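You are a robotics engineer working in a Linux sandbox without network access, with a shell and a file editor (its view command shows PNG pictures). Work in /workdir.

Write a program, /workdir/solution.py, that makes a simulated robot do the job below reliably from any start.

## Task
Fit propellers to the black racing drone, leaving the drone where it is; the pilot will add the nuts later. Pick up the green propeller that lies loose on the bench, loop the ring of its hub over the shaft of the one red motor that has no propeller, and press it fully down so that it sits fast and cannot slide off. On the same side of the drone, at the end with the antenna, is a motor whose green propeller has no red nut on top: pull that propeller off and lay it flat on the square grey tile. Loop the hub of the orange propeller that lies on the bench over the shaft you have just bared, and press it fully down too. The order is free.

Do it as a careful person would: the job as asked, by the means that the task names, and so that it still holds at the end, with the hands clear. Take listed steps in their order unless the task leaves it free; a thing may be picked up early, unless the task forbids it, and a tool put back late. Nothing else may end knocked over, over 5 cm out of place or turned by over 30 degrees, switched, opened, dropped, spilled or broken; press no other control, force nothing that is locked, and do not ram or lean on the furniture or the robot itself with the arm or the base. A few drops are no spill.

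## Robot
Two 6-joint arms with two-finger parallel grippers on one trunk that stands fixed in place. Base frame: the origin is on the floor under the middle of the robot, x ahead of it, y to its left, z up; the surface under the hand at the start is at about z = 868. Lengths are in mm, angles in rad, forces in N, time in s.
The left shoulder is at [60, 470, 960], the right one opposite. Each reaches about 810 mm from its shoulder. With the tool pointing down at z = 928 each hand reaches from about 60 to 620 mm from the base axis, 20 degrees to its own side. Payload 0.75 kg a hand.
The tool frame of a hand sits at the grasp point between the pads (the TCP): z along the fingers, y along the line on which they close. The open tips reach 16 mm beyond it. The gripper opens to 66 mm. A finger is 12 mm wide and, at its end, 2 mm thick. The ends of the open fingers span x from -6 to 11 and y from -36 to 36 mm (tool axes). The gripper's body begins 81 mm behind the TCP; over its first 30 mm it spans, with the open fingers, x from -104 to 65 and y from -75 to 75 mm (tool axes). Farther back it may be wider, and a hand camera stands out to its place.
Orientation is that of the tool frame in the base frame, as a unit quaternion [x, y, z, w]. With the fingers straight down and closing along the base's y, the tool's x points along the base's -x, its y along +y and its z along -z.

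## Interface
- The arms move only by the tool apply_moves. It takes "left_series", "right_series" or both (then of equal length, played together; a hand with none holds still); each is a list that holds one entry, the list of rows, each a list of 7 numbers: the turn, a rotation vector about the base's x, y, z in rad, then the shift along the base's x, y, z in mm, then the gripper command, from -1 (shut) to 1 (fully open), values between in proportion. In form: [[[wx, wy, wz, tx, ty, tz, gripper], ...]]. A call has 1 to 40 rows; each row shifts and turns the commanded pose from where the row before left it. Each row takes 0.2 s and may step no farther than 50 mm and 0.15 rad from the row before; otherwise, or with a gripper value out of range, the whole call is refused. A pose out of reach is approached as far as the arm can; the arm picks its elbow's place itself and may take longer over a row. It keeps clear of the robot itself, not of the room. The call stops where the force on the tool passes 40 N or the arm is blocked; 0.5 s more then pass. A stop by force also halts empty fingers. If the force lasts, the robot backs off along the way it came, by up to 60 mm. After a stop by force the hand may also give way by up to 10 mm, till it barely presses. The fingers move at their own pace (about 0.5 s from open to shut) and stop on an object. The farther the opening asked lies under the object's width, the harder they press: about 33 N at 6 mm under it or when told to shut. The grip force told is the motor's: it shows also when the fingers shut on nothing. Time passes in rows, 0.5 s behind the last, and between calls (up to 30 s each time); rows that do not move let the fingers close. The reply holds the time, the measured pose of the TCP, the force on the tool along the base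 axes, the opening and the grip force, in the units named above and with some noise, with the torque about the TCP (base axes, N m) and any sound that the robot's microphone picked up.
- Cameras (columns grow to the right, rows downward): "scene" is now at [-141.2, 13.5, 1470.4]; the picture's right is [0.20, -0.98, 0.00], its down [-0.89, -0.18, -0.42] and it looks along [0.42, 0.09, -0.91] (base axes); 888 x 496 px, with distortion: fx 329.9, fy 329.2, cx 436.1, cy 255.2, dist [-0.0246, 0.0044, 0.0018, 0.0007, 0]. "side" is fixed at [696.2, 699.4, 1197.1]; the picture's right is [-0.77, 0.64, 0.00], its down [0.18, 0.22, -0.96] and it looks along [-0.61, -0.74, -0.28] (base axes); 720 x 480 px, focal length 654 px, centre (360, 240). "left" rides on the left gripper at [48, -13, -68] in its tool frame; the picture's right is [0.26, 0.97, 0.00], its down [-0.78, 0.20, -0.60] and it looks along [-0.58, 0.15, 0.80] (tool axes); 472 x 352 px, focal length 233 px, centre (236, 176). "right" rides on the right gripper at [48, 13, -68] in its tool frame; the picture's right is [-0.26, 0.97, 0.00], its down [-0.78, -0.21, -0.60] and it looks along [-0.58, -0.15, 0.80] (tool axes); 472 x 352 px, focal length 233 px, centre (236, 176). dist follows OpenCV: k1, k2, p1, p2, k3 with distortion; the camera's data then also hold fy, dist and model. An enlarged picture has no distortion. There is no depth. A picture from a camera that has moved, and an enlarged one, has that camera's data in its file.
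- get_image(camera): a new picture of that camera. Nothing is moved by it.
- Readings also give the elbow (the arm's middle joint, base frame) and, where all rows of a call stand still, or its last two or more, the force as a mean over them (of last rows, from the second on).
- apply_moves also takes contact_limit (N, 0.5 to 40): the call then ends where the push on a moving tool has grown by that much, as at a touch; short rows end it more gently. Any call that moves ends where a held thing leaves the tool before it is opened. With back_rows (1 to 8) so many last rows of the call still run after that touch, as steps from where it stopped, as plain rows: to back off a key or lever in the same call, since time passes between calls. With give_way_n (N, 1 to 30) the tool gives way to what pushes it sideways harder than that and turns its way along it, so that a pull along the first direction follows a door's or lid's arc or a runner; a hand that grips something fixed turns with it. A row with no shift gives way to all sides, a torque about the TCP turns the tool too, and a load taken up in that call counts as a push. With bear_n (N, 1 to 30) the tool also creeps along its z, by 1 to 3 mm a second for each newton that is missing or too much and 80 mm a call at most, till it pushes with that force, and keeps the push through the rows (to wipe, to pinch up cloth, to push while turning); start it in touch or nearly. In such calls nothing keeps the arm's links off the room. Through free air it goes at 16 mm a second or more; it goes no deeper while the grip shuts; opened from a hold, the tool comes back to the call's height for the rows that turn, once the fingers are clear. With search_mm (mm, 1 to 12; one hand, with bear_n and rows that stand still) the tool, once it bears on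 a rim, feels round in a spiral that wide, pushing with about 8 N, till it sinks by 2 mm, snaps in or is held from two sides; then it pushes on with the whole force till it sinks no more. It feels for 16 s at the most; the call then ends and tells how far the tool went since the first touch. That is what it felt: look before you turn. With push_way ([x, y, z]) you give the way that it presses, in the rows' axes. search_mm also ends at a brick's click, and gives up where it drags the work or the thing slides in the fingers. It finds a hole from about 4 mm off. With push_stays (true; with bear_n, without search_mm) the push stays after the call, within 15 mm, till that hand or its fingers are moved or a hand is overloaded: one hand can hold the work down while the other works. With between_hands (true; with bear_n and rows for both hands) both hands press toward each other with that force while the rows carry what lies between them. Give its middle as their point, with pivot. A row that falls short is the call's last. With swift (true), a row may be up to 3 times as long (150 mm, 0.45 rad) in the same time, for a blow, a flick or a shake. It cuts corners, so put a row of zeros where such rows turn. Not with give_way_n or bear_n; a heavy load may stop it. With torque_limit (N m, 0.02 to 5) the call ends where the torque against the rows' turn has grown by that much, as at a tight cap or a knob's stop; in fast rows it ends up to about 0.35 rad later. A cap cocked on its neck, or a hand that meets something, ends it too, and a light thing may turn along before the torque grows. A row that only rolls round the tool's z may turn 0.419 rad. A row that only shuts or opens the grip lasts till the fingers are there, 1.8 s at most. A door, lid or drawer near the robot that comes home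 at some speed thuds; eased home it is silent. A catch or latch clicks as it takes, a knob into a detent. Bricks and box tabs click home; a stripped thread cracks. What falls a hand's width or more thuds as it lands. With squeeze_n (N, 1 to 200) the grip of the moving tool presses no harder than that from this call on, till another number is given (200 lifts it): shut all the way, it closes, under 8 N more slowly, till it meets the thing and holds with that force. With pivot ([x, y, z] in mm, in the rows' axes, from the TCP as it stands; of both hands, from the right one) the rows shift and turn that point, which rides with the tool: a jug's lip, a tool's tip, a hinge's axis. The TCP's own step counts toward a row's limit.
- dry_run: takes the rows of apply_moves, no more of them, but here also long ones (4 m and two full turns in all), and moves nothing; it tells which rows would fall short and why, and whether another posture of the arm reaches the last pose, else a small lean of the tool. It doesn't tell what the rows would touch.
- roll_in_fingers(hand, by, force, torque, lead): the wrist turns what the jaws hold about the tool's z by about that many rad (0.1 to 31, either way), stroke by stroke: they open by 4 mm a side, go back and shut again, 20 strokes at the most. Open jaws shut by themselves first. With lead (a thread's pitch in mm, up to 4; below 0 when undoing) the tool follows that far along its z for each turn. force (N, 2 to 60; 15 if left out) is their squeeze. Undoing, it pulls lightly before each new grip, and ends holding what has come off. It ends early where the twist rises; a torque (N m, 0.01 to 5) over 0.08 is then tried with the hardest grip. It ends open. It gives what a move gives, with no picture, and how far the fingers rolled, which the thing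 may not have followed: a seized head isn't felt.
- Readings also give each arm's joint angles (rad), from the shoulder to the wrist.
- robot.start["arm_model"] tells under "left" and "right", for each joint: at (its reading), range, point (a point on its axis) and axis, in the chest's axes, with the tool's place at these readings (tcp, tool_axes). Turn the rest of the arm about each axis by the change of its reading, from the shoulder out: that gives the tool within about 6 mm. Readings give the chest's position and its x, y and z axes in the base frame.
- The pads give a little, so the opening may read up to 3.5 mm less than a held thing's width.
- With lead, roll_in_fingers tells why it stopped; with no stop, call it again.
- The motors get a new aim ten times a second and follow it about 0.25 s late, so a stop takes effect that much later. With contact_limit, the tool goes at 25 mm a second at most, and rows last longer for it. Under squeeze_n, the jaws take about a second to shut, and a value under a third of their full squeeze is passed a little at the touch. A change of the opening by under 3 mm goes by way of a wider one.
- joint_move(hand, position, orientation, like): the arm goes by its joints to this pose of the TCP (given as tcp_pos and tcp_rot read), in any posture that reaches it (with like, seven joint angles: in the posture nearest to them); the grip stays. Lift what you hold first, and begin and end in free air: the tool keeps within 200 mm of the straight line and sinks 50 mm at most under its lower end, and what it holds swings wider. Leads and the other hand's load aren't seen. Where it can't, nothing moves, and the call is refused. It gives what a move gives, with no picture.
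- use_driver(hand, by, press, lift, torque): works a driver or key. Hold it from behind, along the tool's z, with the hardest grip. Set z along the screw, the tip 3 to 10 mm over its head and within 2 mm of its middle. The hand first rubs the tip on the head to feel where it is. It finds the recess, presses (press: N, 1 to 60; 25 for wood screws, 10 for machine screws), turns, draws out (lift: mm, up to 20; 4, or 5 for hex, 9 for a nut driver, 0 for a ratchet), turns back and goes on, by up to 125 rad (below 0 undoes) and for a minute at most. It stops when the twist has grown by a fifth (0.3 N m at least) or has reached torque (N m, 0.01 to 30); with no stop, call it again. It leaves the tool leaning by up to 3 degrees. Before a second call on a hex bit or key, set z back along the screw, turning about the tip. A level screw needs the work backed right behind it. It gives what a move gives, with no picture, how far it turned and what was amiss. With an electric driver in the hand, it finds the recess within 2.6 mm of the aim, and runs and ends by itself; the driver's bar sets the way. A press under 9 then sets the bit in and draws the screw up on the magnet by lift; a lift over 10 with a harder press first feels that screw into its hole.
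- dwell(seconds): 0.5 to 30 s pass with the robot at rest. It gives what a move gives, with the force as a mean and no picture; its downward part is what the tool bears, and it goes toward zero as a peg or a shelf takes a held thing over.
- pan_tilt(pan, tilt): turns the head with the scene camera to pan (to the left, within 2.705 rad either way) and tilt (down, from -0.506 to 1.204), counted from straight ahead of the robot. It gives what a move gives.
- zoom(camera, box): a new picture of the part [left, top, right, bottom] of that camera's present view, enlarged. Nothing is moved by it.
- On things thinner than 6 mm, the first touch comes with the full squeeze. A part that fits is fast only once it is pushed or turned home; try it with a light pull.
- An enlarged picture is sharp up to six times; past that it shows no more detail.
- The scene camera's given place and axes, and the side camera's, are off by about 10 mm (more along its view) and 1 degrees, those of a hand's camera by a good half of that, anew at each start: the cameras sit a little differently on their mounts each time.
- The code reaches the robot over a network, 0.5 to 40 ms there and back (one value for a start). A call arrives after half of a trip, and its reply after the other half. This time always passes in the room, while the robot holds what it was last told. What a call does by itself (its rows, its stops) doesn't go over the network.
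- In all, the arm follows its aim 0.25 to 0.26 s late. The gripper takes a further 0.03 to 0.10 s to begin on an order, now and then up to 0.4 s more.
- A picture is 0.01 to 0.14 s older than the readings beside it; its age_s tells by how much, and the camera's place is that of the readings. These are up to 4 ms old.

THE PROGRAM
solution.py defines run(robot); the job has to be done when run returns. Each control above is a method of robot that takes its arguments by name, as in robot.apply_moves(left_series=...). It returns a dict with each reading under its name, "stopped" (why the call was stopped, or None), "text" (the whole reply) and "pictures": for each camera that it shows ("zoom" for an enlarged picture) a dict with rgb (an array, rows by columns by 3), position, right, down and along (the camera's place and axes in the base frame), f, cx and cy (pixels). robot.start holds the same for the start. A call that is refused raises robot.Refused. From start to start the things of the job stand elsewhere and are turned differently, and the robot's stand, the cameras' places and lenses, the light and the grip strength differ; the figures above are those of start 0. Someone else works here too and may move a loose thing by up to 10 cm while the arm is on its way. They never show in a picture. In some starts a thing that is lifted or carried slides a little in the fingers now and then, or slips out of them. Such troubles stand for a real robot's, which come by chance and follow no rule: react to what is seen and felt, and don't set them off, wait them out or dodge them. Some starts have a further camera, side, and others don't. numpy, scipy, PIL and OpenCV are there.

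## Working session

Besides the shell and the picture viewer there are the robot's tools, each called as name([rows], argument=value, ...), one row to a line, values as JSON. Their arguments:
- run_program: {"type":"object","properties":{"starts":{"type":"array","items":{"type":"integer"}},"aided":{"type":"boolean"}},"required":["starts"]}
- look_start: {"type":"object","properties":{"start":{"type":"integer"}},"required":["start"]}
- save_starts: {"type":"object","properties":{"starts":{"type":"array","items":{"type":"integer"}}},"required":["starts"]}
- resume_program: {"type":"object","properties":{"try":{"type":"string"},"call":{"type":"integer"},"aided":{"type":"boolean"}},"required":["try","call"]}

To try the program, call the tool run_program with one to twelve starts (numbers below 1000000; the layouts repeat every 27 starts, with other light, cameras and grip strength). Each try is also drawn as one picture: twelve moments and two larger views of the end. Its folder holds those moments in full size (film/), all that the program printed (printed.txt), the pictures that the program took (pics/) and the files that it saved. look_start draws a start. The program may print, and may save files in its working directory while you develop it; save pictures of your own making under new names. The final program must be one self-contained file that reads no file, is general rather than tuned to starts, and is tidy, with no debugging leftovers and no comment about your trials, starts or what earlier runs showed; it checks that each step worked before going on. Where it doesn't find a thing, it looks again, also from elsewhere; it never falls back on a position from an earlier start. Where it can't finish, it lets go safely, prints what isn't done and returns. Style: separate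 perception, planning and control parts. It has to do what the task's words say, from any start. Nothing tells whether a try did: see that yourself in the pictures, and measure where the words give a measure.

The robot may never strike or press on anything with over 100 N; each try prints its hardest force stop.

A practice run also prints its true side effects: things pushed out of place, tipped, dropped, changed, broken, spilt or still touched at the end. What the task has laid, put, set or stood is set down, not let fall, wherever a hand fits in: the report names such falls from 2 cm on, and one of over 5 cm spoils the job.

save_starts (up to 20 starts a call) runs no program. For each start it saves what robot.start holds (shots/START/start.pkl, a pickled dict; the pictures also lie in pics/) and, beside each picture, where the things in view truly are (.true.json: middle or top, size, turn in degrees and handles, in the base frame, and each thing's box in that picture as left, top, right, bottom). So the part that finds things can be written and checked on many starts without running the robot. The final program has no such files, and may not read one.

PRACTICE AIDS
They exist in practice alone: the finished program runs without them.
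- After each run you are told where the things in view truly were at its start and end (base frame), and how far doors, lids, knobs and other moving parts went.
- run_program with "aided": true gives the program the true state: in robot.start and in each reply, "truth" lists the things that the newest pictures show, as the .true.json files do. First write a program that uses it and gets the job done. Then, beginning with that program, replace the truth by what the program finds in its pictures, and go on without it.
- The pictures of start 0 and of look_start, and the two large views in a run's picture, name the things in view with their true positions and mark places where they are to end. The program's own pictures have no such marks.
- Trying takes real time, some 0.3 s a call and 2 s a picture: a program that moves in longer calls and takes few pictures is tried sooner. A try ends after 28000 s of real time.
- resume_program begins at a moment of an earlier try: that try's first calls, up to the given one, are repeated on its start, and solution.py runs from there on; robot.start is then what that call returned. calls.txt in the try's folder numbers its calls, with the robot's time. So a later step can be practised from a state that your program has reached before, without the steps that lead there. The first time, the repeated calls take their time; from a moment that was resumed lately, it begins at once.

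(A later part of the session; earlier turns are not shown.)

run_program(starts=[0,1,2,3,4,5])

```text
start 0: the program ran to its end; ended at 729 s after 478 calls; force stops 0; side effects: none; picture: runs/025_start0/film.png
truly, at the start (base frame, mm): front left motor middle [183.0, 89.0, 889.0], turned to -0.0 degrees (shut 0.0, open 360.0); rear left propeller middle [310.0, -25.0, 901.0], turned -90.0 degrees; fireproof tile middle [299.0, 375.0, 871.0], turned -90.0 degrees; rear left motor middle [298.0, -30.0, 889.0], turned to -0.0 degrees (shut 0.0, open 360.0); drone antenna middle [404.0, 41.0, 940.0], turned -135.0 degrees; racing drone middle [321.0, 99.0, 887.0], turned -135.0 degrees; drone battery socket middle [396.0, 11.0, 889.0], turned to -0.0 degrees (shut 0.0, open 25.0); front right propeller nut middle [357.0, 244.0, 905.0], turned -85.0 degrees; front right propeller middle [350.0, 255.0, 899.0], turned -85.0 degrees; rear right propeller nut middle [448.0, 112.0, 908.0], turned -90.0 degrees; front right motor middle [345.0, 239.0, 890.0], turned to -0.0 degrees (shut 0.0, open 360.0); rear right propeller middle [447.0, 98.0, 901.0], turned -90.0 degrees; front left propeller middle [305.0, -172.0, 873.0], turned -30.0 degrees; rear right motor middle [448.0, 112.0, 889.0], turned to -0.0 degrees (shut 0.0, open 360.0); anticlockwise spare propeller middle [339.0, -285.0, 873.0], turned -90.0 degrees; plywood strip middle [452.0, -133.0, 877.0], turned -117.0 degrees
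truly, at the end (base frame, mm): front left motor middle [186.0, 88.0, 889.0], turned to -3.8 degrees (shut 0.0, open 360.0); rear left propeller middle [316.0, 393.0, 879.0], turned -38.0 degrees; fireproof tile middle [299.0, 373.0, 871.0], turned -90.0 degrees; rear left motor middle [302.0, -29.0, 889.0], turned to 4.6 degrees (shut 0.0, open 360.0); front right propeller nut middle [358.0, 245.0, 905.0], turned -85.0 degrees; front right propeller middle [350.0, 256.0, 899.0], turned -85.0 degrees; front right motor middle [346.0, 240.0, 890.0], turned to -0.0 degrees (shut 0.0, open 360.0); rear right propeller nut middle [450.0, 114.0, 908.0], turned -89.0 degrees; pencil middle [420.0, 460.0, 872.0], turned -30.0 degrees; racing drone middle [323.0, 100.0, 887.0], turned -134.0 degrees; rear right propeller middle [449.0, 100.0, 901.0], turned -89.0 degrees; drone antenna middle [407.0, 42.0, 940.0], turned -134.0 degrees; rear right motor middle [450.0, 114.0, 889.0], turned to -0.0 degrees (shut 0.0, open 360.0); tape measure middle [504.0, -196.0, 881.0], turned -114.0 degrees; sanding sponge middle [528.0, 216.0, 881.0]; tape measure hook middle [517.0, -216.0, 881.0], slid to -0.0 (shut 0.0, open 50.0)
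truly, parts that move: front left motor turns from 0 (shut) to 360 (open) degrees: -0 at the start, -3.8 to 0.3 on the way, -3.8 at the end; rear left motor turns from 0 (shut) to 360 (open) degrees: -0 at the start, -1.6 to 4.9 on the way, 4.6 at the end; drone battery socket turns from 0 (shut) to 25 (open) degrees: -0 at the start, -0.2 to -0 on the way, -0.2 at the end; front right motor turns from 0 (shut) to 360 (open) degrees: -0 at the start, -0 to -0 on the way, -0 at the end; rear right motor turns from 0 (shut) to 360 (open) degrees: -0 at the start, -0 to -0 on the way, -0 at the end; tape measure hook slides from 0 (shut) to 50 (open) mm: -0 at the start, -0 to -0 on the way, -0 at the end; kitchen scale tare button slides from 0 (shut) to 2 (open) mm: -0 at the start, -0 to -0 on the way, -0 at the end
Done: fitting the green propeller.
Done: laying the rear propeller on the tile.
Done: fitting the orange propeller.
END t=721 calls 478 cpu 53
#177 heard: snap; #179 heard: pop; #231 heard: snap; #279 heard: pop; #462 heard: snap

start 1: the program ran to its end; ended at 695 s after 472 calls; force stops 0; side effects: none; picture: runs/025_start1/film.png
truly, at the start (base frame, mm): front left motor middle [233.0, 139.0, 889.0], turned to -0.0 degrees (shut 0.0, open 360.0); rear left propeller middle [360.0, 25.0, 901.0], turned -90.0 degrees; fireproof tile middle [349.0, 425.0, 871.0], turned -90.0 degrees; rear left motor middle [348.0, 20.0, 889.0], turned to -0.0 degrees (shut 0.0, open 360.0); racing drone middle [371.0, 149.0, 887.0], turned -135.0 degrees; drone antenna middle [454.0, 91.0, 940.0], turned -135.0 degrees; front right propeller nut middle [407.0, 294.0, 905.0], turned -85.0 degrees; front left propeller middle [355.0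, -122.0, 873.0], turned -30.0 degrees; front right propeller middle [400.0, 305.0, 899.0], turned -85.0 degrees; front right motor middle [395.0, 289.0, 890.0], turned to -0.0 degrees (shut 0.0, open 360.0); rear right propeller nut middle [498.0, 162.0, 908.0], turned -90.0 degrees; rear right propeller middle [497.0, 148.0, 901.0], turned -90.0 degrees; drone battery socket middle [446.0, 61.0, 889.0], turned to -0.0 degrees (shut 0.0, open 25.0); rear right motor middle [498.0, 162.0, 889.0], turned to -0.0 degrees (shut 0.0, open 360.0); anticlockwise spare propeller middle [389.0, -235.0, 873.0], turned -90.0 degrees; plywood strip middle [502.0, -83.0, 877.0], turned -117.0 degrees
truly, at the end (base frame, mm): front left motor middle [236.0, 138.0, 889.0], turned to -4.0 degrees (shut 0.0, open 360.0); rear left propeller middle [358.0, 435.0, 879.0], turned -36.0 degrees; fireproof tile middle [349.0, 425.0, 871.0], turned -90.0 degrees; rear left motor middle [352.0, 20.0, 889.0], turned to 15.7 degrees (shut 0.0, open 360.0); front right propeller nut middle [409.0, 294.0, 905.0], turned -85.0 degrees; front right propeller middle [402.0, 306.0, 899.0], turned -85.0 degrees; front right motor middle [398.0, 290.0, 890.0], turned to -0.0 degrees (shut 0.0, open 360.0); front left propeller middle [236.0, 151.0, 901.0], turned 26.0 degrees; racing drone middle [374.0, 149.0, 887.0], turned -134.0 degrees; drone antenna middle [457.0, 91.0, 940.0], turned -134.0 degrees; rear right propeller nut middle [501.0, 163.0, 908.0], turned -90.0 degrees; rear right propeller middle [499.0, 148.0, 901.0], turned -90.0 degrees; rear right motor middle [501.0, 163.0, 889.0], turned to 0.1 degrees (shut 0.0, open 360.0); tape wad middle [535.0, 202.0, 871.0], turned -90.0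 degrees; anticlockwise spare propeller middle [345.0, 10.0, 901.0], turned -60.0 degrees; sanding sponge middle [578.0, 266.0, 881.0]
truly, parts that move: front left motor turns from 0 (shut) to 360 (open) degrees: -0 at the start, -4 to 1.1 on the way, -4 at the end; rear left motor turns from 0 (shut) to 360 (open) degrees: -0 at the start, -0 to 15.7 on the way, 15.7 at the end; front right motor turns from 0 (shut) to 360 (open) degrees: -0 at the start, -0 to -0 on the way, -0 at the end; drone battery socket turns from 0 (shut) to 25 (open) degrees: -0 at the start, -0.2 to -0 on the way, -0.2 at the end; rear right motor turns from 0 (shut) to 360 (open) degrees: -0 at the start, -0 to 0.1 on the way, 0.1 at the end; tape measure hook slides from 0 (shut) to 50 (open) mm: -0 at the start, -0 to -0 on the way, -0 at the end; kitchen scale tare button slides from 0 (shut) to 2 (open) mm: -0 at the start, -0 to -0 on the way, -0 at the end
Done: fitting the green propeller.
Done: laying the rear propeller on the tile.
Done: fitting the orange propeller.
END t=690 calls 472 cpu 47
#137 heard: snap; #203 heard: pop; #346 STOP stopped in row 6 (right hand): the held thing left the tool; the comma; #346 TROUBLE the right arm was stopped: stopped in row 6 (right hand): th; #347 TROUBLE the orange propeller has left the fingers; #456 heard: snap

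start 2: the program ran to its end; ended at 562 s after 377 calls; force stops 0; side effects: none; picture: runs/025_start2/film.png
truly, at the start (base frame, mm): front left motor middle [283.0, 89.0, 889.0], turned to -0.0 degrees (shut 0.0, open 360.0); rear left propeller middle [410.0, -25.0, 901.0], turned -90.0 degrees; fireproof tile middle [399.0, 375.0, 871.0], turned -90.0 degrees; rear left motor middle [398.0, -30.0, 889.0], turned to -0.0 degrees (shut 0.0, open 360.0); racing drone middle [421.0, 99.0, 887.0], turned -135.0 degrees; front right propeller nut middle [457.0, 244.0, 905.0], turned -85.0 degrees; front right propeller middle [450.0, 255.0, 899.0], turned -85.0 degrees; front right motor middle [445.0, 239.0, 890.0], turned to -0.0 degrees (shut 0.0, open 360.0); drone antenna middle [504.0, 40.0, 940.0], turned -135.0 degrees; front left propeller middle [405.0, -172.0, 873.0], turned -30.0 degrees; rear right propeller nut middle [548.0, 112.0, 908.0], turned -90.0 degrees; drone battery socket middle [496.0, 11.0, 889.0], turned to -0.0 degrees (shut 0.0, open 25.0); rear right propeller middle [547.0, 97.0, 901.0], turned -90.0 degrees; rear right motor middle [548.0, 112.0, 889.0], turned to -0.0 degrees (shut 0.0, open 360.0); tape wad middle [585.0, 151.0, 871.0], turned -90.0 degrees; anticlockwise spare propeller middle [439.0, -285.0, 873.0], turned -90.0 degrees
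truly, at the end (base frame, mm): front left motor middle [287.0, 88.0, 889.0], turned to -2.0 degrees (shut 0.0, open 360.0); rear left propeller middle [408.0, 376.0, 879.0], turned -49.0 degrees; fireproof tile middle [399.0, 375.0, 871.0], turned -90.0 degrees; rear left motor middle [402.0, -30.0, 889.0], turned to -7.4 degrees (shut 0.0, open 360.0); front right propeller nut middle [460.0, 244.0, 905.0], turned -85.0 degrees; front right propeller middle [452.0, 256.0, 899.0], turned -85.0 degrees; front right motor middle [448.0, 240.0, 890.0], turned to -0.0 degrees (shut 0.0, open 360.0); front left propeller middle [287.0, 100.0, 901.0], turned 22.0 degrees; racing drone middle [424.0, 99.0, 887.0], turned -134.0 degrees; pencil middle [520.0, 460.0, 872.0], turned -30.0 degrees; anticlockwise spare propeller middle [394.0, -38.0, 901.0], turned -71.0 degrees; drone antenna middle [507.0, 41.0, 940.0], turned -134.0 degrees; rear right propeller nut middle [551.0, 113.0, 908.0], turned -90.0 degrees; rear right propeller middle [550.0, 98.0, 901.0], turned -90.0 degrees; rear right motor middle [551.0, 113.0, 889.0], turned to 0.1 degrees (shut 0.0, open 360.0); plywood strip middle [552.0, -134.0, 877.0], turned -117.0 degrees
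truly, parts that move: front left motor turns from 0 (shut) to 360 (open) degrees: -0 at the start, -2.1 to 0.2 on the way, -2 at the end; rear left motor turns from 0 (shut) to 360 (open) degrees: -0 at the start, -9.3 to 1.1 on the way, -7.4 at the end; front right motor turns from 0 (shut) to 360 (open) degrees: -0 at the start, -0 to -0 on the way, -0 at the end; drone battery socket turns from 0 (shut) to 25 (open) degrees: -0 at the start, -0.2 to -0 on the way, -0.2 at the end; rear right motor turns from 0 (shut) to 360 (open) degrees: -0 at the start, -0 to 0.1 on the way, 0.1 at the end; tape measure hook slides from 0 (shut) to 50 (open) mm: -0 at the start, -0 to -0 on the way, -0 at the end; kitchen scale tare button slides from 0 (shut) to 2 (open) mm: -0 at the start, -0 to -0 on the way, -0 at the end
Done: fitting the green propeller.
Done: laying the rear propeller on the tile.
Done: fitting the orange propeller.
END t=556 calls 377 cpu 40
#157 heard: snap; #219 heard: pop; #361 heard: snap

start 3: the program ran to its end; ended at 630 s after 417 calls; force stops 0; side effects: none; picture: runs/025_start3/film.png
truly, at the start (base frame, mm): front left motor middle [233.0, 89.0, 889.0], turned to -0.0 degrees (shut 0.0, open 360.0); rear left propeller middle [360.0, -25.0, 901.0], turned -90.0 degrees; fireproof tile middle [349.0, 375.0, 871.0], turned -90.0 degrees; rear left motor middle [348.0, -30.0, 889.0], turned to -0.0 degrees (shut 0.0, open 360.0); front left propeller middle [355.0, -172.0, 873.0], turned -30.0 degrees; racing drone middle [371.0, 99.0, 887.0], turned -135.0 degrees; drone antenna middle [454.0, 41.0, 940.0], turned -135.0 degrees; anticlockwise spare propeller middle [389.0, -285.0, 873.0], turned -90.0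 degrees; front right propeller nut middle [407.0, 244.0, 905.0], turned -85.0 degrees; front right propeller middle [400.0, 255.0, 899.0], turned -85.0 degrees; front right motor middle [395.0, 239.0, 890.0], turned to -0.0 degrees (shut 0.0, open 360.0); drone battery socket middle [446.0, 11.0, 889.0], turned to -0.0 degrees (shut 0.0, open 25.0); plywood strip middle [502.0, -133.0, 877.0], turned -117.0 degrees; rear right propeller nut middle [498.0, 112.0, 908.0], turned -90.0 degrees; rear right propeller middle [497.0, 98.0, 901.0], turned -90.0 degrees; rear right motor middle [498.0, 112.0, 889.0], turned to -0.0 degrees (shut 0.0, open 360.0)
truly, at the end (base frame, mm): front left motor middle [233.0, 91.0, 889.0], turned to 6.9 degrees (shut 0.0, open 360.0); rear left propeller middle [358.0, 378.0, 879.0], turned -47.0 degrees; fireproof tile middle [349.0, 375.0, 871.0], turned -90.0 degrees; rear left motor middle [345.0, -30.0, 889.0], turned to -0.2 degrees (shut 0.0, open 360.0); front right propeller nut middle [409.0, 242.0, 905.0], turned -87.0 degrees; front right propeller middle [402.0, 254.0, 899.0], turned -87.0 degrees; front right motor middle [398.0, 238.0, 890.0], turned to -0.0 degrees (shut 0.0, open 360.0); front left propeller middle [230.0, 102.0, 901.0], turned 40.0 degrees; racing drone middle [371.0, 98.0, 887.0], turned -136.0 degrees; pencil middle [470.0, 460.0, 872.0], turned -30.0 degrees; rear right propeller nut middle [498.0, 109.0, 908.0], turned -91.0 degrees; drone antenna middle [452.0, 38.0, 940.0], turned -136.0 degrees; rear right propeller middle [496.0, 94.0, 901.0], turned -91.0 degrees; rear right motor middle [498.0, 109.0, 889.0], turned to 0.0 degrees (shut 0.0, open 360.0); anticlockwise spare propeller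 middle [339.0, -40.0, 901.0], turned -58.0 degrees; plywood strip middle [502.0, -133.0, 877.0], turned -117.0 degrees
truly, parts that move: front left motor turns from 0 (shut) to 360 (open) degrees: -0 at the start, -1 to 6.9 on the way, 6.9 at the end; rear left motor turns from 0 (shut) to 360 (open) degrees: -0 at the start, -7.5 to -0 on the way, -0.2 at the end; front right motor turns from 0 (shut) to 360 (open) degrees: -0 at the start, -0 to -0 on the way, -0 at the end; drone battery socket turns from 0 (shut) to 25 (open) degrees: -0 at the start, -0.2 to -0 on the way, -0.2 at the end; rear right motor turns from 0 (shut) to 360 (open) degrees: -0 at the start, -0 to -0 on the way, 0 at the end; tape measure hook slides from 0 (shut) to 50 (open) mm: -0 at the start, -0 to -0 on the way, -0 at the end; kitchen scale tare button slides from 0 (shut) to 2 (open) mm: -0 at the start, -0 to -0 on the way, -0 at the end
Done: fitting the green propeller.
Done: laying the rear propeller on the tile.
Done: fitting the orange propeller.
END t=623 calls 417 cpu 50
#71 STOP stopped in row 2 (right hand): the held thing left the tool; the comma; #71 TROUBLE the right arm was stopped: stopped in row 2 (right hand): th; #72 TROUBLE the green propeller has left the fingers; #188 heard: snap; #245 heard: pop; #401 heard: snap

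start 4: the program ran to its end; ended at 1737 s after 1175 calls; force stops 0; side effects: none; picture: runs/025_start4/film.png
truly, at the start (base frame, mm): front left motor middle [183.0, 89.0, 889.0], turned to -0.0 degrees (shut 0.0, open 360.0); rear left propeller middle [310.0, -25.0, 901.0], turned -90.0 degrees; fireproof tile middle [299.0, 375.0, 871.0], turned -90.0 degrees; rear left motor middle [298.0, -30.0, 889.0], turned to -0.0 degrees (shut 0.0, open 360.0); drone antenna middle [404.0, 40.0, 940.0], turned -135.0 degrees; racing drone middle [321.0, 99.0, 887.0], turned -135.0 degrees; rear right propeller nut middle [448.0, 112.0, 908.0], turned -90.0 degrees; front right propeller nut middle [357.0, 244.0, 905.0], turned -85.0 degrees; front right propeller middle [350.0, 255.0, 899.0], turned -85.0 degrees; rear right propeller middle [447.0, 97.0, 901.0], turned -90.0 degrees; front right motor middle [345.0, 239.0, 890.0], turned to -0.0 degrees (shut 0.0, open 360.0); rear right motor middle [448.0, 112.0, 889.0], turned to -0.0 degrees (shut 0.0, open 360.0); drone battery socket middle [396.0, 11.0, 889.0], turned to -0.0 degrees (shut 0.0, open 25.0); tape wad middle [485.0, 151.0, 871.0], turned -90.0 degrees; front left propeller middle [305.0, -172.0, 873.0], turned -30.0 degrees; sanding sponge middle [529.0, 215.0, 881.0]
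truly, at the end (base frame, mm): front left motor middle [183.0, 89.0, 889.0], turned to -1.0 degrees (shut 0.0, open 360.0); rear left propeller middle [328.0, 403.0, 879.0], turned -37.0 degrees; fireproof tile middle [302.0, 379.0, 871.0], turned -89.0 degrees; rear left motor middle [295.0, -31.0, 889.0], turned to 8.7 degrees (shut 0.0, open 360.0); front right propeller nut middle [359.0, 241.0, 905.0], turned -87.0 degrees; front right propeller middle [352.0, 253.0, 899.0], turned -87.0 degrees; front right motor middle [347.0, 237.0, 890.0], turned to 0.0 degrees (shut 0.0, open 360.0); pencil middle [420.0, 460.0, 872.0], turned -30.0 degrees; rear right propeller nut middle [447.0, 108.0, 908.0], turned -91.0 degrees; racing drone middle [321.0, 97.0, 887.0], turned -136.0 degrees; rear right propeller middle [446.0, 93.0, 901.0], turned -91.0 degrees; drone antenna middle [402.0, 37.0, 940.0], turned -136.0 degrees; rear right motor middle [447.0, 108.0, 889.0], turned to -0.1 degrees (shut 0.0, open 360.0); sanding sponge middle [529.0, 215.0, 881.0]; front left propeller middle [181.0, 101.0, 901.0], turned 33.0 degrees; tape measure middle [504.0, -196.0, 881.0], turned -114.0 degrees
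truly, parts that move: front left motor turns from 0 (shut) to 360 (open) degrees: -0 at the start, -1.5 to 0.5 on the way, -1 at the end; rear left motor turns from 0 (shut) to 360 (open) degrees: -0 at the start, -13.1 to 8.7 on the way, 8.7 at the end; front right motor turns from 0 (shut) to 360 (open) degrees: -0 at the start, -0 to -0 on the way, 0 at the end; rear right motor turns from 0 (shut) to 360 (open) degrees: -0 at the start, -0.1 to -0 on the way, -0.1 at the end; drone battery socket turns from 0 (shut) to 25 (open) degrees: -0 at the start, -0.2 to -0 on the way, -0.2 at the end; tape measure hook slides from 0 (shut) to 50 (open) mm: -0 at the start, -0 to -0 on the way, -0 at the end; kitchen scale tare button slides from 0 (shut) to 2 (open) mm: -0 at the start, -0 to -0 on the way, -0 at the end
Done: fitting the green propeller.
Not done: laying the rear propeller on the tile, as the fingers do not get down round the green hub.
Done: fitting the orange propeller.
END t=1736 calls 1175 cpu 138
#141 heard: snap; #193 heard: pop; #547 TROUBLE the fingers do not get down round the green hub; #759 heard: snap; #1116 TROUBLE the fingers do not get down round the green hub

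start 5: the program ran to its end; ended at 978 s after 782 calls; force stops 0; side effects: prop fl tipped; picture: runs/025_start5/film.png
truly, at the start (base frame, mm): front left motor middle [233.0, 139.0, 889.0], turned to -0.0 degrees (shut 0.0, open 360.0); rear left propeller middle [360.0, 25.0, 901.0], turned -90.0 degrees; fireproof tile middle [349.0, 425.0, 871.0], turned -90.0 degrees; rear left motor middle [348.0, 20.0, 889.0], turned to -0.0 degrees (shut 0.0, open 360.0); front right propeller nut middle [407.0, 294.0, 905.0], turned -85.0 degrees; front right propeller middle [400.0, 305.0, 899.0], turned -85.0 degrees; front right motor middle [395.0, 289.0, 890.0], turned to -0.0 degrees (shut 0.0, open 360.0); racing drone middle [371.0, 149.0, 887.0], turned -135.0 degrees; front left propeller middle [355.0, -122.0, 873.0], turned -30.0 degrees; drone antenna middle [454.0, 90.0, 940.0], turned -135.0 degrees; rear right propeller nut middle [498.0, 162.0, 908.0], turned -90.0 degrees; rear right propeller middle [497.0, 147.0, 901.0], turned -90.0 degrees; rear right motor middle [498.0, 162.0, 889.0], turned to -0.0 degrees (shut 0.0, open 360.0); drone battery socket middle [446.0, 61.0, 889.0], turned to -0.0 degrees (shut 0.0, open 25.0); anticlockwise spare propeller middle [389.0, -235.0, 873.0], turned -90.0 degrees; tape wad middle [535.0, 201.0, 871.0], turned -90.0 degrees
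truly, at the end (base frame, mm): front left motor middle [266.0, 164.0, 889.0], turned to 177.1 degrees (shut 0.0, open 360.0); rear left propeller middle [278.0, 166.0, 901.0], turned -103.0 degrees; fireproof tile middle [349.0, 425.0, 871.0], turned -90.0 degrees; rear left motor middle [356.0, 26.0, 889.0], turned to 9.3 degrees (shut 0.0, open 360.0); front right propeller nut middle [465.0, 283.0, 905.0], turned -96.0 degrees; front right propeller middle [460.0, 296.0, 899.0], turned -96.0 degrees; front right motor middle [453.0, 281.0, 890.0], turned to 0.0 degrees (shut 0.0, open 360.0); racing drone middle [403.0, 148.0, 887.0], turned -146.0 degrees; drone antenna middle [474.0, 77.0, 940.0], turned -142.0 degrees; rear right propeller nut middle [530.0, 137.0, 908.0], turned -100.0 degrees; rear right propeller middle [526.0, 123.0, 901.0], turned -100.0 degrees; tape wad middle [535.0, 201.0, 871.0], turned -90.0 degrees; sanding sponge middle [579.0, 265.0, 881.0]; rear right motor middle [530.0, 137.0, 889.0], turned to 0.4 degrees (shut 0.0, open 360.0); pencil middle [470.0, 510.0, 872.0], turned -30.0 degrees; anticlockwise spare propeller middle [351.0, 15.0, 901.0], turned -50.0 degrees
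truly, parts that move: front left motor turns from 0 (shut) to 360 (open) degrees: -0 at the start, -0 to 177.1 on the way, 177.1 at the end; rear left motor turns from 0 (shut) to 360 (open) degrees: -0 at the start, -14.3 to 9.3 on the way, 9.3 at the end; front right motor turns from 0 (shut) to 360 (open) degrees: -0 at the start, -0 to -0 on the way, 0 at the end; rear right motor turns from 0 (shut) to 360 (open) degrees: -0 at the start, -0 to 0.4 on the way, 0.4 at the end; drone battery socket turns from 0 (shut) to 25 (open) degrees: -0 at the start, -0.5 to -0 on the way, -0.4 at the end; tape measure hook slides from 0 (shut) to 50 (open) mm: -0 at the start, -0 to -0 on the way, -0 at the end; kitchen scale tare button slides from 0 (shut) to 2 (open) mm: -0 at the start, -0 to -0 on the way, -0 at the end
Not done: fitting the green propeller, as the green propeller is not to be seen.
Not done: laying the rear propeller on the tile, as the propeller without a nut is not to be seen.
Done: fitting the orange propeller.
END t=978 calls 782 cpu 92
#107 STOP stopped in row 4 (right hand): the held thing left the tool; the comma; #107 heard: thud, thud; #107 TROUBLE the right arm was stopped: stopped in row 4 (right hand): th; #108 TROUBLE the green propeller has left the fingers; #126 TROUBLE the green propeller is not to be seen; #144 TROUBLE the green propeller is not to be seen; #162 TROUBLE the green propeller is not to be seen; #180 TROUBLE the green propeller is not to be seen; #204 TROUBLE the green hub is not where it was; #220 TROUBLE the left camera does not find the green propeller; #236 TROUBLE the left camera does not find the green propeller; #289 heard: pop; #436 heard: snap; #599 heard: snap
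```

```bash
cd /workdir && ls && wc -l fin/* && cat mk.sh && ls runs | tail -20
```

```text
__pycache__
an1.py
an2.py
an3.py
an4.py
cr.py
dat.py
dv.py
fin
fv.py
kin.py
lay.py
lib0.py
mk.sh
mont.py
pics
plot.py
runs
shots
show.py
solution.py
src
start0
t1.py
t2.py
t3.py
t4.py
t5.py
t6.py
t7.py
t8.py
t9.py
tmp.py
v
  176 fin/p1_geom.py
  120 fin/p2_things.py
  207 fin/p3_fit.py
  102 fin/p4_spot.py
   95 fin/p5_survey.py
  122 fin/p6_plan.py
  197 fin/p7_control.py
  296 fin/p8_skills.py
  127 fin/p9_job.py
   80 fin/z_dev.py
 1522 total
#!/bin/sh
cd /workdir
if [ "$1" = final ]; then cat fin/p*.py > solution.py; else cat fin/p*.py fin/z_dev.py > solution.py; fi
python -c "import ast;ast.parse(open('solution.py').read())" && python -c "import solution" && wc -l solution.py
019_start1
020_start0
021_start0
022_start10
022_start11
022_start12
022_start5
022_start6
022_start7
022_start8
022_start9
023_start0
024_start0
024_start1
025_start0
025_start1
025_start2
025_start3
025_start4
025_start5
```

```bash
cd /workdir && cat fin/p1_geom* fin/p2_things* fin/p3_fit*
```

```text
"""Fits two propellers to a racing drone and lays the one taken off on the tile.

Lengths are in mm, angles in rad, forces in N.
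"""
import contextlib
import itertools
import re
from dataclasses import dataclass, replace

import cv2
import numpy as np
from scipy import ndimage, optimize
from scipy.spatial.transform import Rotation

# ======================================================================
# Geometry
# ======================================================================

UP = np.array([0.0, 0.0, 1.0])


class Trouble(Exception):
    """A step did not work out."""


def unit(v):
    return v / np.linalg.norm(v, axis=-1, keepdims=True)


def heading(angle):
    """The level unit vector(s) at this angle from the base's x."""
    return np.stack([np.cos(angle), np.sin(angle), np.zeros_like(angle, float)], -1)


def bearing(v):
    return np.arctan2(v[1], v[0])


def wrap(angle, period=2 * np.pi):
    return (angle + period / 2) % period - period / 2


def turn(rotvec):
    return Rotation.from_rotvec(rotvec).as_matrix()


def rotvec_of(matrix):
    return Rotation.from_matrix(matrix).as_rotvec()


def turn_between(a, b):
    """The smallest rotation that takes the unit vector a to b."""
    axis = np.cross(a, b)
    return turn(axis / np.sinc(np.arctan2(np.linalg.norm(axis), a @ b) / np.pi))


def angle_between(a, b):
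    return np.arctan2(np.linalg.norm(np.cross(a, b)), a @ b)


def tool_axes(yaw, lean=0.0):
    """Fingers down, the hand camera on the side `yaw`, the wrist leant to that side by `lean`."""
    side = heading(yaw)
    x = side * np.cos(lean) - UP * np.sin(lean)
    z = -UP * np.cos(lean) - side * np.sin(lean)
    return np.column_stack([x, np.cross(z, x), z])


@dataclass
class Pose:
    place: np.ndarray
    axes: np.ndarray
    quality: float = 0.0

    @property
    def axis(self):
        return self.axes[:, 2]

    def at(self, local):
        return self.place + np.asarray(local, float) @ self.axes.T

    def local(self, points):
        return (points - self.place) @ self.axes

    def carry(self, pose):
        """A pose given in this frame, in the base frame."""
        return replace(pose, place=self.at(pose.place), axes=self.axes @ pose.axes)

    def relate(self, pose):
        """A pose given in the base frame, in this frame."""
        return replace(pose, place=self.local(pose.place), axes=self.axes.T @ pose.axes)


def best_of(poses):
    return max(poses, key=lambda pose: pose.quality)


@dataclass
class View:
    """A pinhole camera, with the picture that it took if there is one."""
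    position: np.ndarray
    axes: np.ndarray        # columns: right, down, along
    f: float
    centre: np.ndarray
    size: np.ndarray
    rgb: np.ndarray = None
    clear: np.ndarray = None    # the pixels that nothing known is in front of

    @classmethod
    def of(cls, picture):
        axes = np.column_stack([picture[k] for k in ("right", "down", "along")])
        rgb = np.asarray(picture["rgb"], np.float32)
        return cls(np.array(picture["position"], float), Rotation.from_matrix(axes).as_matrix(),
                   picture["f"], np.array([picture["cx"], picture["cy"]]),
                   np.array(rgb.shape[1::-1]), rgb, np.pad(np.ones(np.array(rgb.shape[:2]) - 6, np.uint8), 3))

    def project(self, points):
        local = (points - self.position) @ self.axes
        return self.centre + self.f * local[..., :2] / np.maximum(local[..., 2:], 1.0)

    def ray(self, pixels):
        flat = (np.asarray(pixels) - self.centre) / self.f
        return np.concatenate([flat, np.ones_like(flat[..., :1])], -1) @ self.axes.T

    def on_level(self, pixels, z):
        ray = self.ray(pixels)
        return self.position + ray * (z - self.position[2]) / ray[..., 2:]

    def scale(self, point):
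        """Pixels per mm at this point."""
        return self.f / ((point - self.position) @ self.axes[:, 2])

    def shows(self, pixels):
        cells = np.clip(pixels, 0, self.size - 1).astype(int)
        return self.clear[cells[..., 1], cells[..., 0]] > 0

    def behind(self, bodies):
        """This view without what these convex bodies hide."""
        clear = self.clear.copy()
        for points in bodies:
            hull = cv2.convexHull(np.clip(self.project(points), -2e4, 2e4).astype(np.int32))
            cv2.fillConvexPoly(clear, hull, 0)
            cv2.polylines(clear, [hull], True, 0, 6)
        return replace(self, clear=clear)


class Chain:
    """The kinematics of one arm."""

    def __init__(self, model, chest, chest_axes):
        self.used = [i for i, (low, high) in enumerate(model["range"]) if high > low]
        axes = np.array(chest_axes, float)
        self.zero = np.array(model["at"])[self.used]
        self.limits = np.array(model["range"])[self.used]
        self.points = np.array(model["point"])[self.used] @ axes + chest
        self.axes = unit(np.array(model["axis"])[self.used] @ axes)
        self.tcp = np.array(model["tcp"]) @ axes + chest
        self.tool = Rotation.from_matrix((np.array(model["tool_axes"]) @ axes).T).as_matrix()
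        self.shoulder, elbow, wrist = self.points[[1, 2, 4]]
        self.span = np.linalg.norm(elbow - self.shoulder) + np.linalg.norm(wrist - elbow)
        self.hand_length = np.linalg.norm(self.tcp - wrist)

    def forward(self, q):
        """The TCP, the tool's axes and the Jacobian at these joint angles."""
        rot, shift, axes, points = np.eye(3), np.zeros(3), [], []
        for axis, point, angle in zip(self.axes, self.points, q - self.zero):
            axes.append(rot @ axis)
            points.append(rot @ point + shift)
            step = turn(axis * angle)
            shift = shift + rot @ (point - step @ point)
            rot = rot @ step
        tcp, axes = rot @ self.tcp + shift, np.array(axes)
        return tcp, rot @ self.tool, np.vstack([np.cross(axes, tcp - points).T, axes.T])

    def spare_reach(self, tcp, axes):
        return self.span - np.linalg.norm(tcp - self.hand_length * axes[:, 2] - self.shoulder)


# ======================================================================
# The things of the job
# ======================================================================

BENCH = 868.0

# A propeller's frame lies in the underside of its hub, with x along a blade.
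HUB_RADIUS, HUB_HEIGHT, HUB_CHAMFER, BORE_RADIUS = 6.67, 6.87, 0.3, 2.55
HUB_MIDDLE = np.array([0.0, 0.0, HUB_HEIGHT / 2])
BLADE_SPACING = 2 * np.pi / 3
BLADE_SWEEP = np.radians(7)
# Distance along the blade; offset and height of its leading edge; the same of its trailing edge.
BLADE = np.array([[5.4, 3.4, 4.7, -4.6, 3.0], [8.8, 3.5, 5.2, -5.7, 2.3], [12.8, 3.5, 6.6, -8.5, 0.8],
                  [16.7, 3.5, 7.7, -11.4, 0.1], [20.6, 3.5, 7.8, -12.4, 0.0], [27.5, 3.3, 8.2, -12.5, 0.4],
                  [35.3, 2.7, 8.2, -11.4, 2.2], [43.2, 2.1, 8.1, -10.7, 3.6], [51.0, 0.9, 8.0, -10.5, 4.5],
                  [56.9, -0.8, 7.9, -10.8, 5.2], [60.8, -3.9, 7.6, -11.2, 5.9]])

# A motor's frame lies in the upper rim of its bell.
RIM_LEVEL = BENCH + 27.7
SHAFT_TOP = np.array([0.0, 0.0, 17.0])
SEAT = np.array([0.0, 0.0, 1.2])
SHAFT_DOT = 1.12
MOTOR_SPACING = 165.0
ANTENNA_LEVEL = BENCH + 104.0

# The tile's frame lies in the middle of its top.
TILE_SIDE, TILE_THICKNESS = 130.0, 7.0

# A hand's frame has the tool's axes and lies between the very ends of the fingers.
FINGERTIPS = np.array([0.0, 0.0, 16.0])
FULL_OPENING = 66.0


def chroma(rgb):
    rgb = np.asarray(rgb, np.float32)
    return (rgb + 6.0) / (rgb.sum(-1, keepdims=True) + 18.0)


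def ramp(value, low, high):
    return np.clip((value - low) / (high - low), 0, 1)


def greenness(rgb):
    return ramp(chroma(rgb)[..., 1], 0.355, 0.39)


def deep_greenness(rgb):
    colour = chroma(rgb)
    return ramp(colour[..., 1] - colour[..., 0], 0.14, 0.26) * greenness(rgb)


def orangeness(rgb):
    colour = chroma(rgb)
    return ramp(colour[..., 0], 0.44, 0.5) * ramp(colour[..., 1] - colour[..., 2], 0.08, 0.14)


def redness(rgb):
    colour = chroma(rgb)
    return ramp(colour[..., 0] - colour[..., 1], 0.12, 0.22) * ramp(colour[..., 1] - colour[..., 2], 0.08, 0.03)


def dullness(rgb):
    return ramp(np.abs(chroma(rgb) - 1 / 3).sum(-1), 0.3, 0.2)


@dataclass(frozen=True)
class Paint:
    name: str
    hub: tuple
    blade: tuple
    tint: callable


GREEN = Paint("green", (25, 175, 90), (150, 180, 70), greenness)
ORANGE = Paint("orange", (200, 92, 25), (175, 105, 25), orangeness)
MOTOR_RED = (130, 40, 50)


@dataclass
class Propeller(Pose):
    paint: Paint = GREEN
    sense: int = 1          # which of the two mirror images it is


def revolve(*profile):
    """Points on circles about z, one for each (radius, height)."""
    ring = heading(np.linspace(0, 2 * np.pi, 72, endpoint=False))
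    return np.vstack([radius * ring + height * UP for radius, height in profile])


HUB_BODY = revolve((HUB_RADIUS - HUB_CHAMFER, 0), (HUB_RADIUS, HUB_CHAMFER),
                   (HUB_RADIUS, HUB_HEIGHT - HUB_CHAMFER), (HUB_RADIUS - HUB_CHAMFER, HUB_HEIGHT))
BELL_BODY = revolve((13.09, 0), (13.68, -1.47), (13.68, -14.46))
SHAFT_BODY = revolve((2.44, 1.07), (2.44, 15.05), (2.0, SHAFT_TOP[2]))


def blade_edges(along, sense, inset=0.0):
    """Points on both edges of the blade that lies along x, `inset` inside them."""
    lead, lead_z, trail, trail_z = (np.interp(along, BLADE[:, 0], BLADE[:, k]) for k in range(1, 5))
    chord = lead - trail
    return np.vstack([np.column_stack([along, sense * (trail + chord * share), trail_z + (lead_z - trail_z) * share])
                      for share in (1 - inset / chord, inset / chord)])


def propeller_bodies(propeller):
    """Convex pieces that make up the propeller."""
    pieces = [blade_edges(along, propeller.sense) for along in (BLADE[:4, 0], BLADE[3:, 0])]
    blades = [piece @ turn(UP * k * BLADE_SPACING).T for k in range(3) for piece in pieces]
    return [propeller.at(points) for points in [HUB_BODY, *blades]]


def finger_bodies(width, length):
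    """The last `length` of both fingers at this opening, in the hand's frame."""
    end = [(x, y, 0) for x in (-5.05, 5.05) for y in (0, 1.5)]
    root = [(x, y, -length) for x in (-5.05 - 0.39 * length, 5.05 + 0.195 * length)
            for y in (0.09 * length, 1.5 + 0.46 * length)]
    finger = np.array(end + root) + [0, width / 2, 0]
    return [finger, finger * [1, -1, 1]]


# ======================================================================
# Perception: fitting outlines
# ======================================================================

def sample(image, pixels):
    """The image's values at these pixel positions, interpolated."""
    flat = (np.asarray(pixels, np.float32) - 0.5).reshape(-1, 2)
    padded = np.resize(flat, (-(-len(flat) // 1024), 1024, 2))
    values = cv2.remap(image, padded, None, cv2.INTER_LINEAR, borderMode=cv2.BORDER_REPLICATE)
    return values.reshape(-1, *image.shape[2:])[:len(flat)].reshape(*pixels.shape[:-1], *image.shape[2:])


def blur(image, sigma):
    return cv2.GaussianBlur(image, (0, 0), float(sigma))


def any_edge(inside, outside):
    return np.linalg.norm(inside - outside, axis=-1) / ((inside + outside).mean(-1) + 60.0)


def faint_edge(inside, outside):
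    return 5.0 * any_edge(inside, outside)


def dark_inside(inside, outside):
    return 1.7 * np.maximum((outside - inside).mean(-1), 0) / ((inside + outside).mean(-1) + 30.0)


def coloured_inside(colour):
    def cue(inside, outside):
        inner, outer = (np.linalg.norm(chroma(side) - chroma(colour), axis=-1) for side in (inside, outside))
        return 3.0 * np.maximum(outer - inner, 0)
    return cue


@dataclass
class Part:
    """A convex piece of a thing, and how its outline shows in a picture."""
    points: np.ndarray
    cue: callable
    weight: float = 1.0
    above: float = -np.inf      # only the outline above this height is a real one


def outline(view, part, pose, spacing=3.0):
    """Points of the part that lie on its outline in this view, their pixels and outward normals."""
    pixels = view.project(pose.at(part.points))
    hull = cv2.convexHull(pixels.astype(np.float32), returnPoints=False)[:, 0]
    hull = np.r_[hull, hull[0]]
    sides = np.diff(pixels[hull], axis=0) + 1e-9
    along = np.r_[0, np.cumsum(np.linalg.norm(sides, axis=1))]
    stops = np.linspace(0, along[-1], int(np.clip(along[-1] / spacing, 16, 240)), endpoint=False)
    side = np.searchsorted(along, stops, "right") - 1
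    share = ((stops - along[side]) / np.diff(along)[side])[:, None]
    local = part.points[hull[side]] * (1 - share) + part.points[hull[side + 1]] * share
    normals = unit(sides[side, ::-1] * [1, -1])
    pixels = view.project(pose.at(local))
    good = view.shows(pixels) & (local[:, 2] > part.above)
    return local[good], pixels[good], normals[good]


def edge_strength(image, cue, pixels, normals, gap):
    return cue(sample(image, pixels - gap * normals), sample(image, pixels + gap * normals))


def search_pose(view, parts, pose, reach, depth):
    """The place within `reach` across the view and `depth` along it where the outlines match best."""
    span = reach * view.scale(pose.place)
    step = max(1.5, span / 14)
    image = blur(view.rgb, 0.55 * step)
    ticks = np.arange(-14, 15) * step
    ticks = ticks[abs(ticks) <= abs(span) + 1e-6]
    shifts = np.stack(np.meshgrid(ticks, ticks), -1).reshape(-1, 1, 2)
    sight = unit(pose.place - view.position)
    found = []
    for farther in np.linspace(-depth, depth, 7 if depth > 5 else 3):
        trial = replace(pose, place=pose.place + farther * sight)
        score, total = np.zeros(len(shifts)), 1e-6
        for part in parts:
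            _, pixels, normals = outline(view, part, trial, 2 * step)
            if len(pixels):
                strength = edge_strength(image, part.cue, pixels + shifts, normals, step)
                score += part.weight * np.tanh(strength / 0.25).sum(1)
                total += part.weight * len(pixels)
        best = np.argmax(score)
        place = trial.place + view.axes[:, :2] @ shifts[best, 0] / view.scale(trial.place)
        found.append(replace(pose, place=place, quality=score[best] / total))
    return best_of(found)


def find_edges(image, cue, pixels, normals, reach):
    """How far along each normal the edge lies, and how much to trust it."""
    offsets = np.arange(-reach - 1, reach + 1.01, 0.5)
    points = pixels[:, None] + offsets[:, None] * normals[:, None]
    strength = edge_strength(image, cue, points, normals[:, None], 1.25)
    peak = np.argmax((strength * np.exp(-0.5 * (offsets / (1.3 * reach)) ** 2))[:, 2:-2], 1) + 2
    change = edge_strength(image, lambda a, b: ((a - b) ** 2).sum(-1), points, normals[:, None], 0.75)
    found = offsets[peak]
    for _ in range(3):
        mass = change * np.exp(-0.5 * ((offsets - found[:, None]) / 1.2) ** 2) + 1e-9
        found = (mass * offsets).sum(1) / mass.sum(1)
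    return found, np.tanh(strength[np.arange(len(peak)), peak] / 0.15)


def edge_equations(view, image, part, pose, reach):
    """For each outline point: how it moves with the pose, its miss, its trust and its weight."""
    local, pixels, normals = outline(view, part, pose)
    if not len(local):
        return np.zeros((0, 9))
    arms = local @ pose.axes.T
    motions = [*np.eye(3), *(np.cross(axis, arms) * 0.01 for axis in pose.axes.T)]
    moves = [((view.project(pose.place + arms + 0.1 * motion) - pixels) * normals).sum(1) * 10 for motion in motions]
    return np.column_stack([*moves, *find_edges(image, part.cue, pixels, normals, reach),
                            np.full(len(local), part.weight)])


def refine_pose(sights, pose, tilt=0.0, spin=0.0, reaches=(6, 4, 3, 2.5, 2.5, 2.5)):
    """Moves the pose until its outlines lie on the edges; `tilt` and `spin` are how unsure its axes are."""
    images = [blur(view.rgb, 0.8) for view, _ in sights]
    stiffness = np.diag([0.02] * 3 + [8e-4 / max(unsure, 1e-5) ** 2 for unsure in (tilt, tilt, spin)])
    turned = np.zeros(3)
    for reach in reaches:
        table = np.vstack([edge_equations(view, image, part, pose, reach)
                           for (view, parts), image in zip(sights, images) for part in parts])
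        if len(table) < 20:
            return replace(pose, quality=0.0)
        rows, (misses, trust, weights) = table[:, :6], table[:, 6:].T
        step = np.zeros(6)
        for _ in range(8):
            weight = weights * trust / (1 + ((misses - rows @ step) / (0.25 * reach)) ** 2) ** 2
            step = np.linalg.solve(rows.T @ (rows * weight[:, None]) + stiffness,
                                   rows.T @ (weight * misses) - stiffness @ np.r_[0, 0, 0, turned])
        turned += step[3:]
        pose = replace(pose, place=pose.place + step[:3], axes=pose.axes @ turn(step[3:] * 0.01),
                       quality=np.average(trust * (abs(misses - rows @ step) < 1.0), weights=weights))
    return pose


def hub_parts(paint):
    return [Part(HUB_BODY, coloured_inside(paint.hub)),
            Part(HUB_BODY[HUB_BODY[:, 2] > HUB_MIDDLE[2]], any_edge, 0.4),
            Part(revolve((BORE_RADIUS, HUB_HEIGHT)), any_edge, 0.7)]


BELL_PARTS = [Part(BELL_BODY, coloured_inside(MOTOR_RED)),
              Part(revolve((11.24, 0)), dark_inside, 0.7),
              Part(revolve((13.09, 0)), any_edge, 0.3)]
SHAFT_PARTS = [Part(SHAFT_BODY, any_edge), Part(revolve((SHAFT_DOT, SHAFT_TOP[2])), dark_inside, 2.0)]
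TILE_PARTS = [Part(np.array([(x, y, 0.0) for x in (-1, 1) for y in (-1, 1)]) * TILE_SIDE / 2, faint_edge)]


def fit_hub(view, guess, reach, depth, tilt):
    parts = hub_parts(guess.paint)
    pose = refine_pose([(view, parts)], search_pose(view, parts, guess, reach, depth))
    return refine_pose([(view, parts)], pose, tilt)


def fit_bell(view, guess, reach, depth, tilt):
    return refine_pose([(view, BELL_PARTS)], search_pose(view, BELL_PARTS, guess, reach, depth), tilt)


def fit_motor(view, guess, reach, depth, tilt):
    bell = fit_bell(view, guess, reach, depth, tilt)
    return refine_pose([(view, BELL_PARTS + SHAFT_PARTS)], bell, tilt, reaches=(9, 6, 4, 3, 2.5, 2.5))


def fit_fingers(wide, wide_width, near, near_width):
    """Where the fingertips are, from a view of the open and one of the nearly shut fingers."""
    sights = [(view, [Part(body, dark_inside, above=-11.5) for body in finger_bodies(width, 12)])
              for view, width in ((wide, wide_width), (near, near_width))]
    pose = search_pose(*sights[0], Pose(np.zeros(3), np.eye(3)), 13, 15)
    pose = refine_pose(sights[:1], search_pose(*sights[0], pose, 3, 3), reaches=(8, 6, 4, 3))
    return refine_pose(sights, search_pose(*sights[1], pose, 1.5, 0), reaches=(6, 4, 3, 3))


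def fit_blades(view, hub):
    """The propeller with this hub, turned so that its blades lie on those in the view."""
    colours = chroma(blur(view.rgb, 0.5 * view.scale(hub.place)))
    likeness = -np.linalg.norm(colours - chroma(hub.paint.blade), axis=-1)
    angles = np.radians(np.arange(0, 360, 0.5))
    turns = turn(angles[:, None] * UP)
    found = []
    for sense in (1, -1):
        inner, outer = (view.project(hub.at(blade_edges(np.arange(10, 58, 1.5), sense, inset) @ turns.swapaxes(1, 2)))
                        for inset in (1.2, -1.2))
        seen = view.shows(inner) & view.shows(outer)
        votes = np.tanh((sample(likeness, inner) - sample(likeness, outer)) / 0.05) * seen
        score = votes.sum(1).reshape(3, -1).sum(0) / (seen.sum(1).reshape(3, -1).sum(0) + 10)
        score = ndimage.gaussian_filter1d(score, 2, mode="wrap")
        found.append(replace(hub, axes=hub.axes @ turns[score.argmax()], sense=sense, quality=score.max()))
    return best_of(found)


def fit_shaft_top(view, motor, reach=2.5):
    """The motor shifted so that its shaft ends in the black dot seen, which also shows through a hub's bore."""
    grey = blur(view.rgb.mean(-1), 1.0)
    top = motor.at(SHAFT_TOP)
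    ticks = np.arange(-reach, reach + 0.01, 0.05)
    shifts = np.stack(np.meshgrid(ticks, ticks), -1) @ motor.axes[:, :2].T
    ring = heading(np.linspace(0, 2 * np.pi, 40, endpoint=False)) @ motor.axes.T
    middles = view.project(top + shifts)[:, :, None] - view.project(top)
    inner, outer = (sample(grey, middles + view.project(top + (SHAFT_DOT + side) * ring)) for side in (-0.17, 0.17))
    score = ndimage.gaussian_filter(np.tanh(2.5 * (outer - inner) / (outer + inner + 20)).mean(-1), 1.5)
    best = np.unravel_index(score.argmax(), score.shape)
    return replace(motor, place=motor.place + shifts[best], quality=score[best])
```

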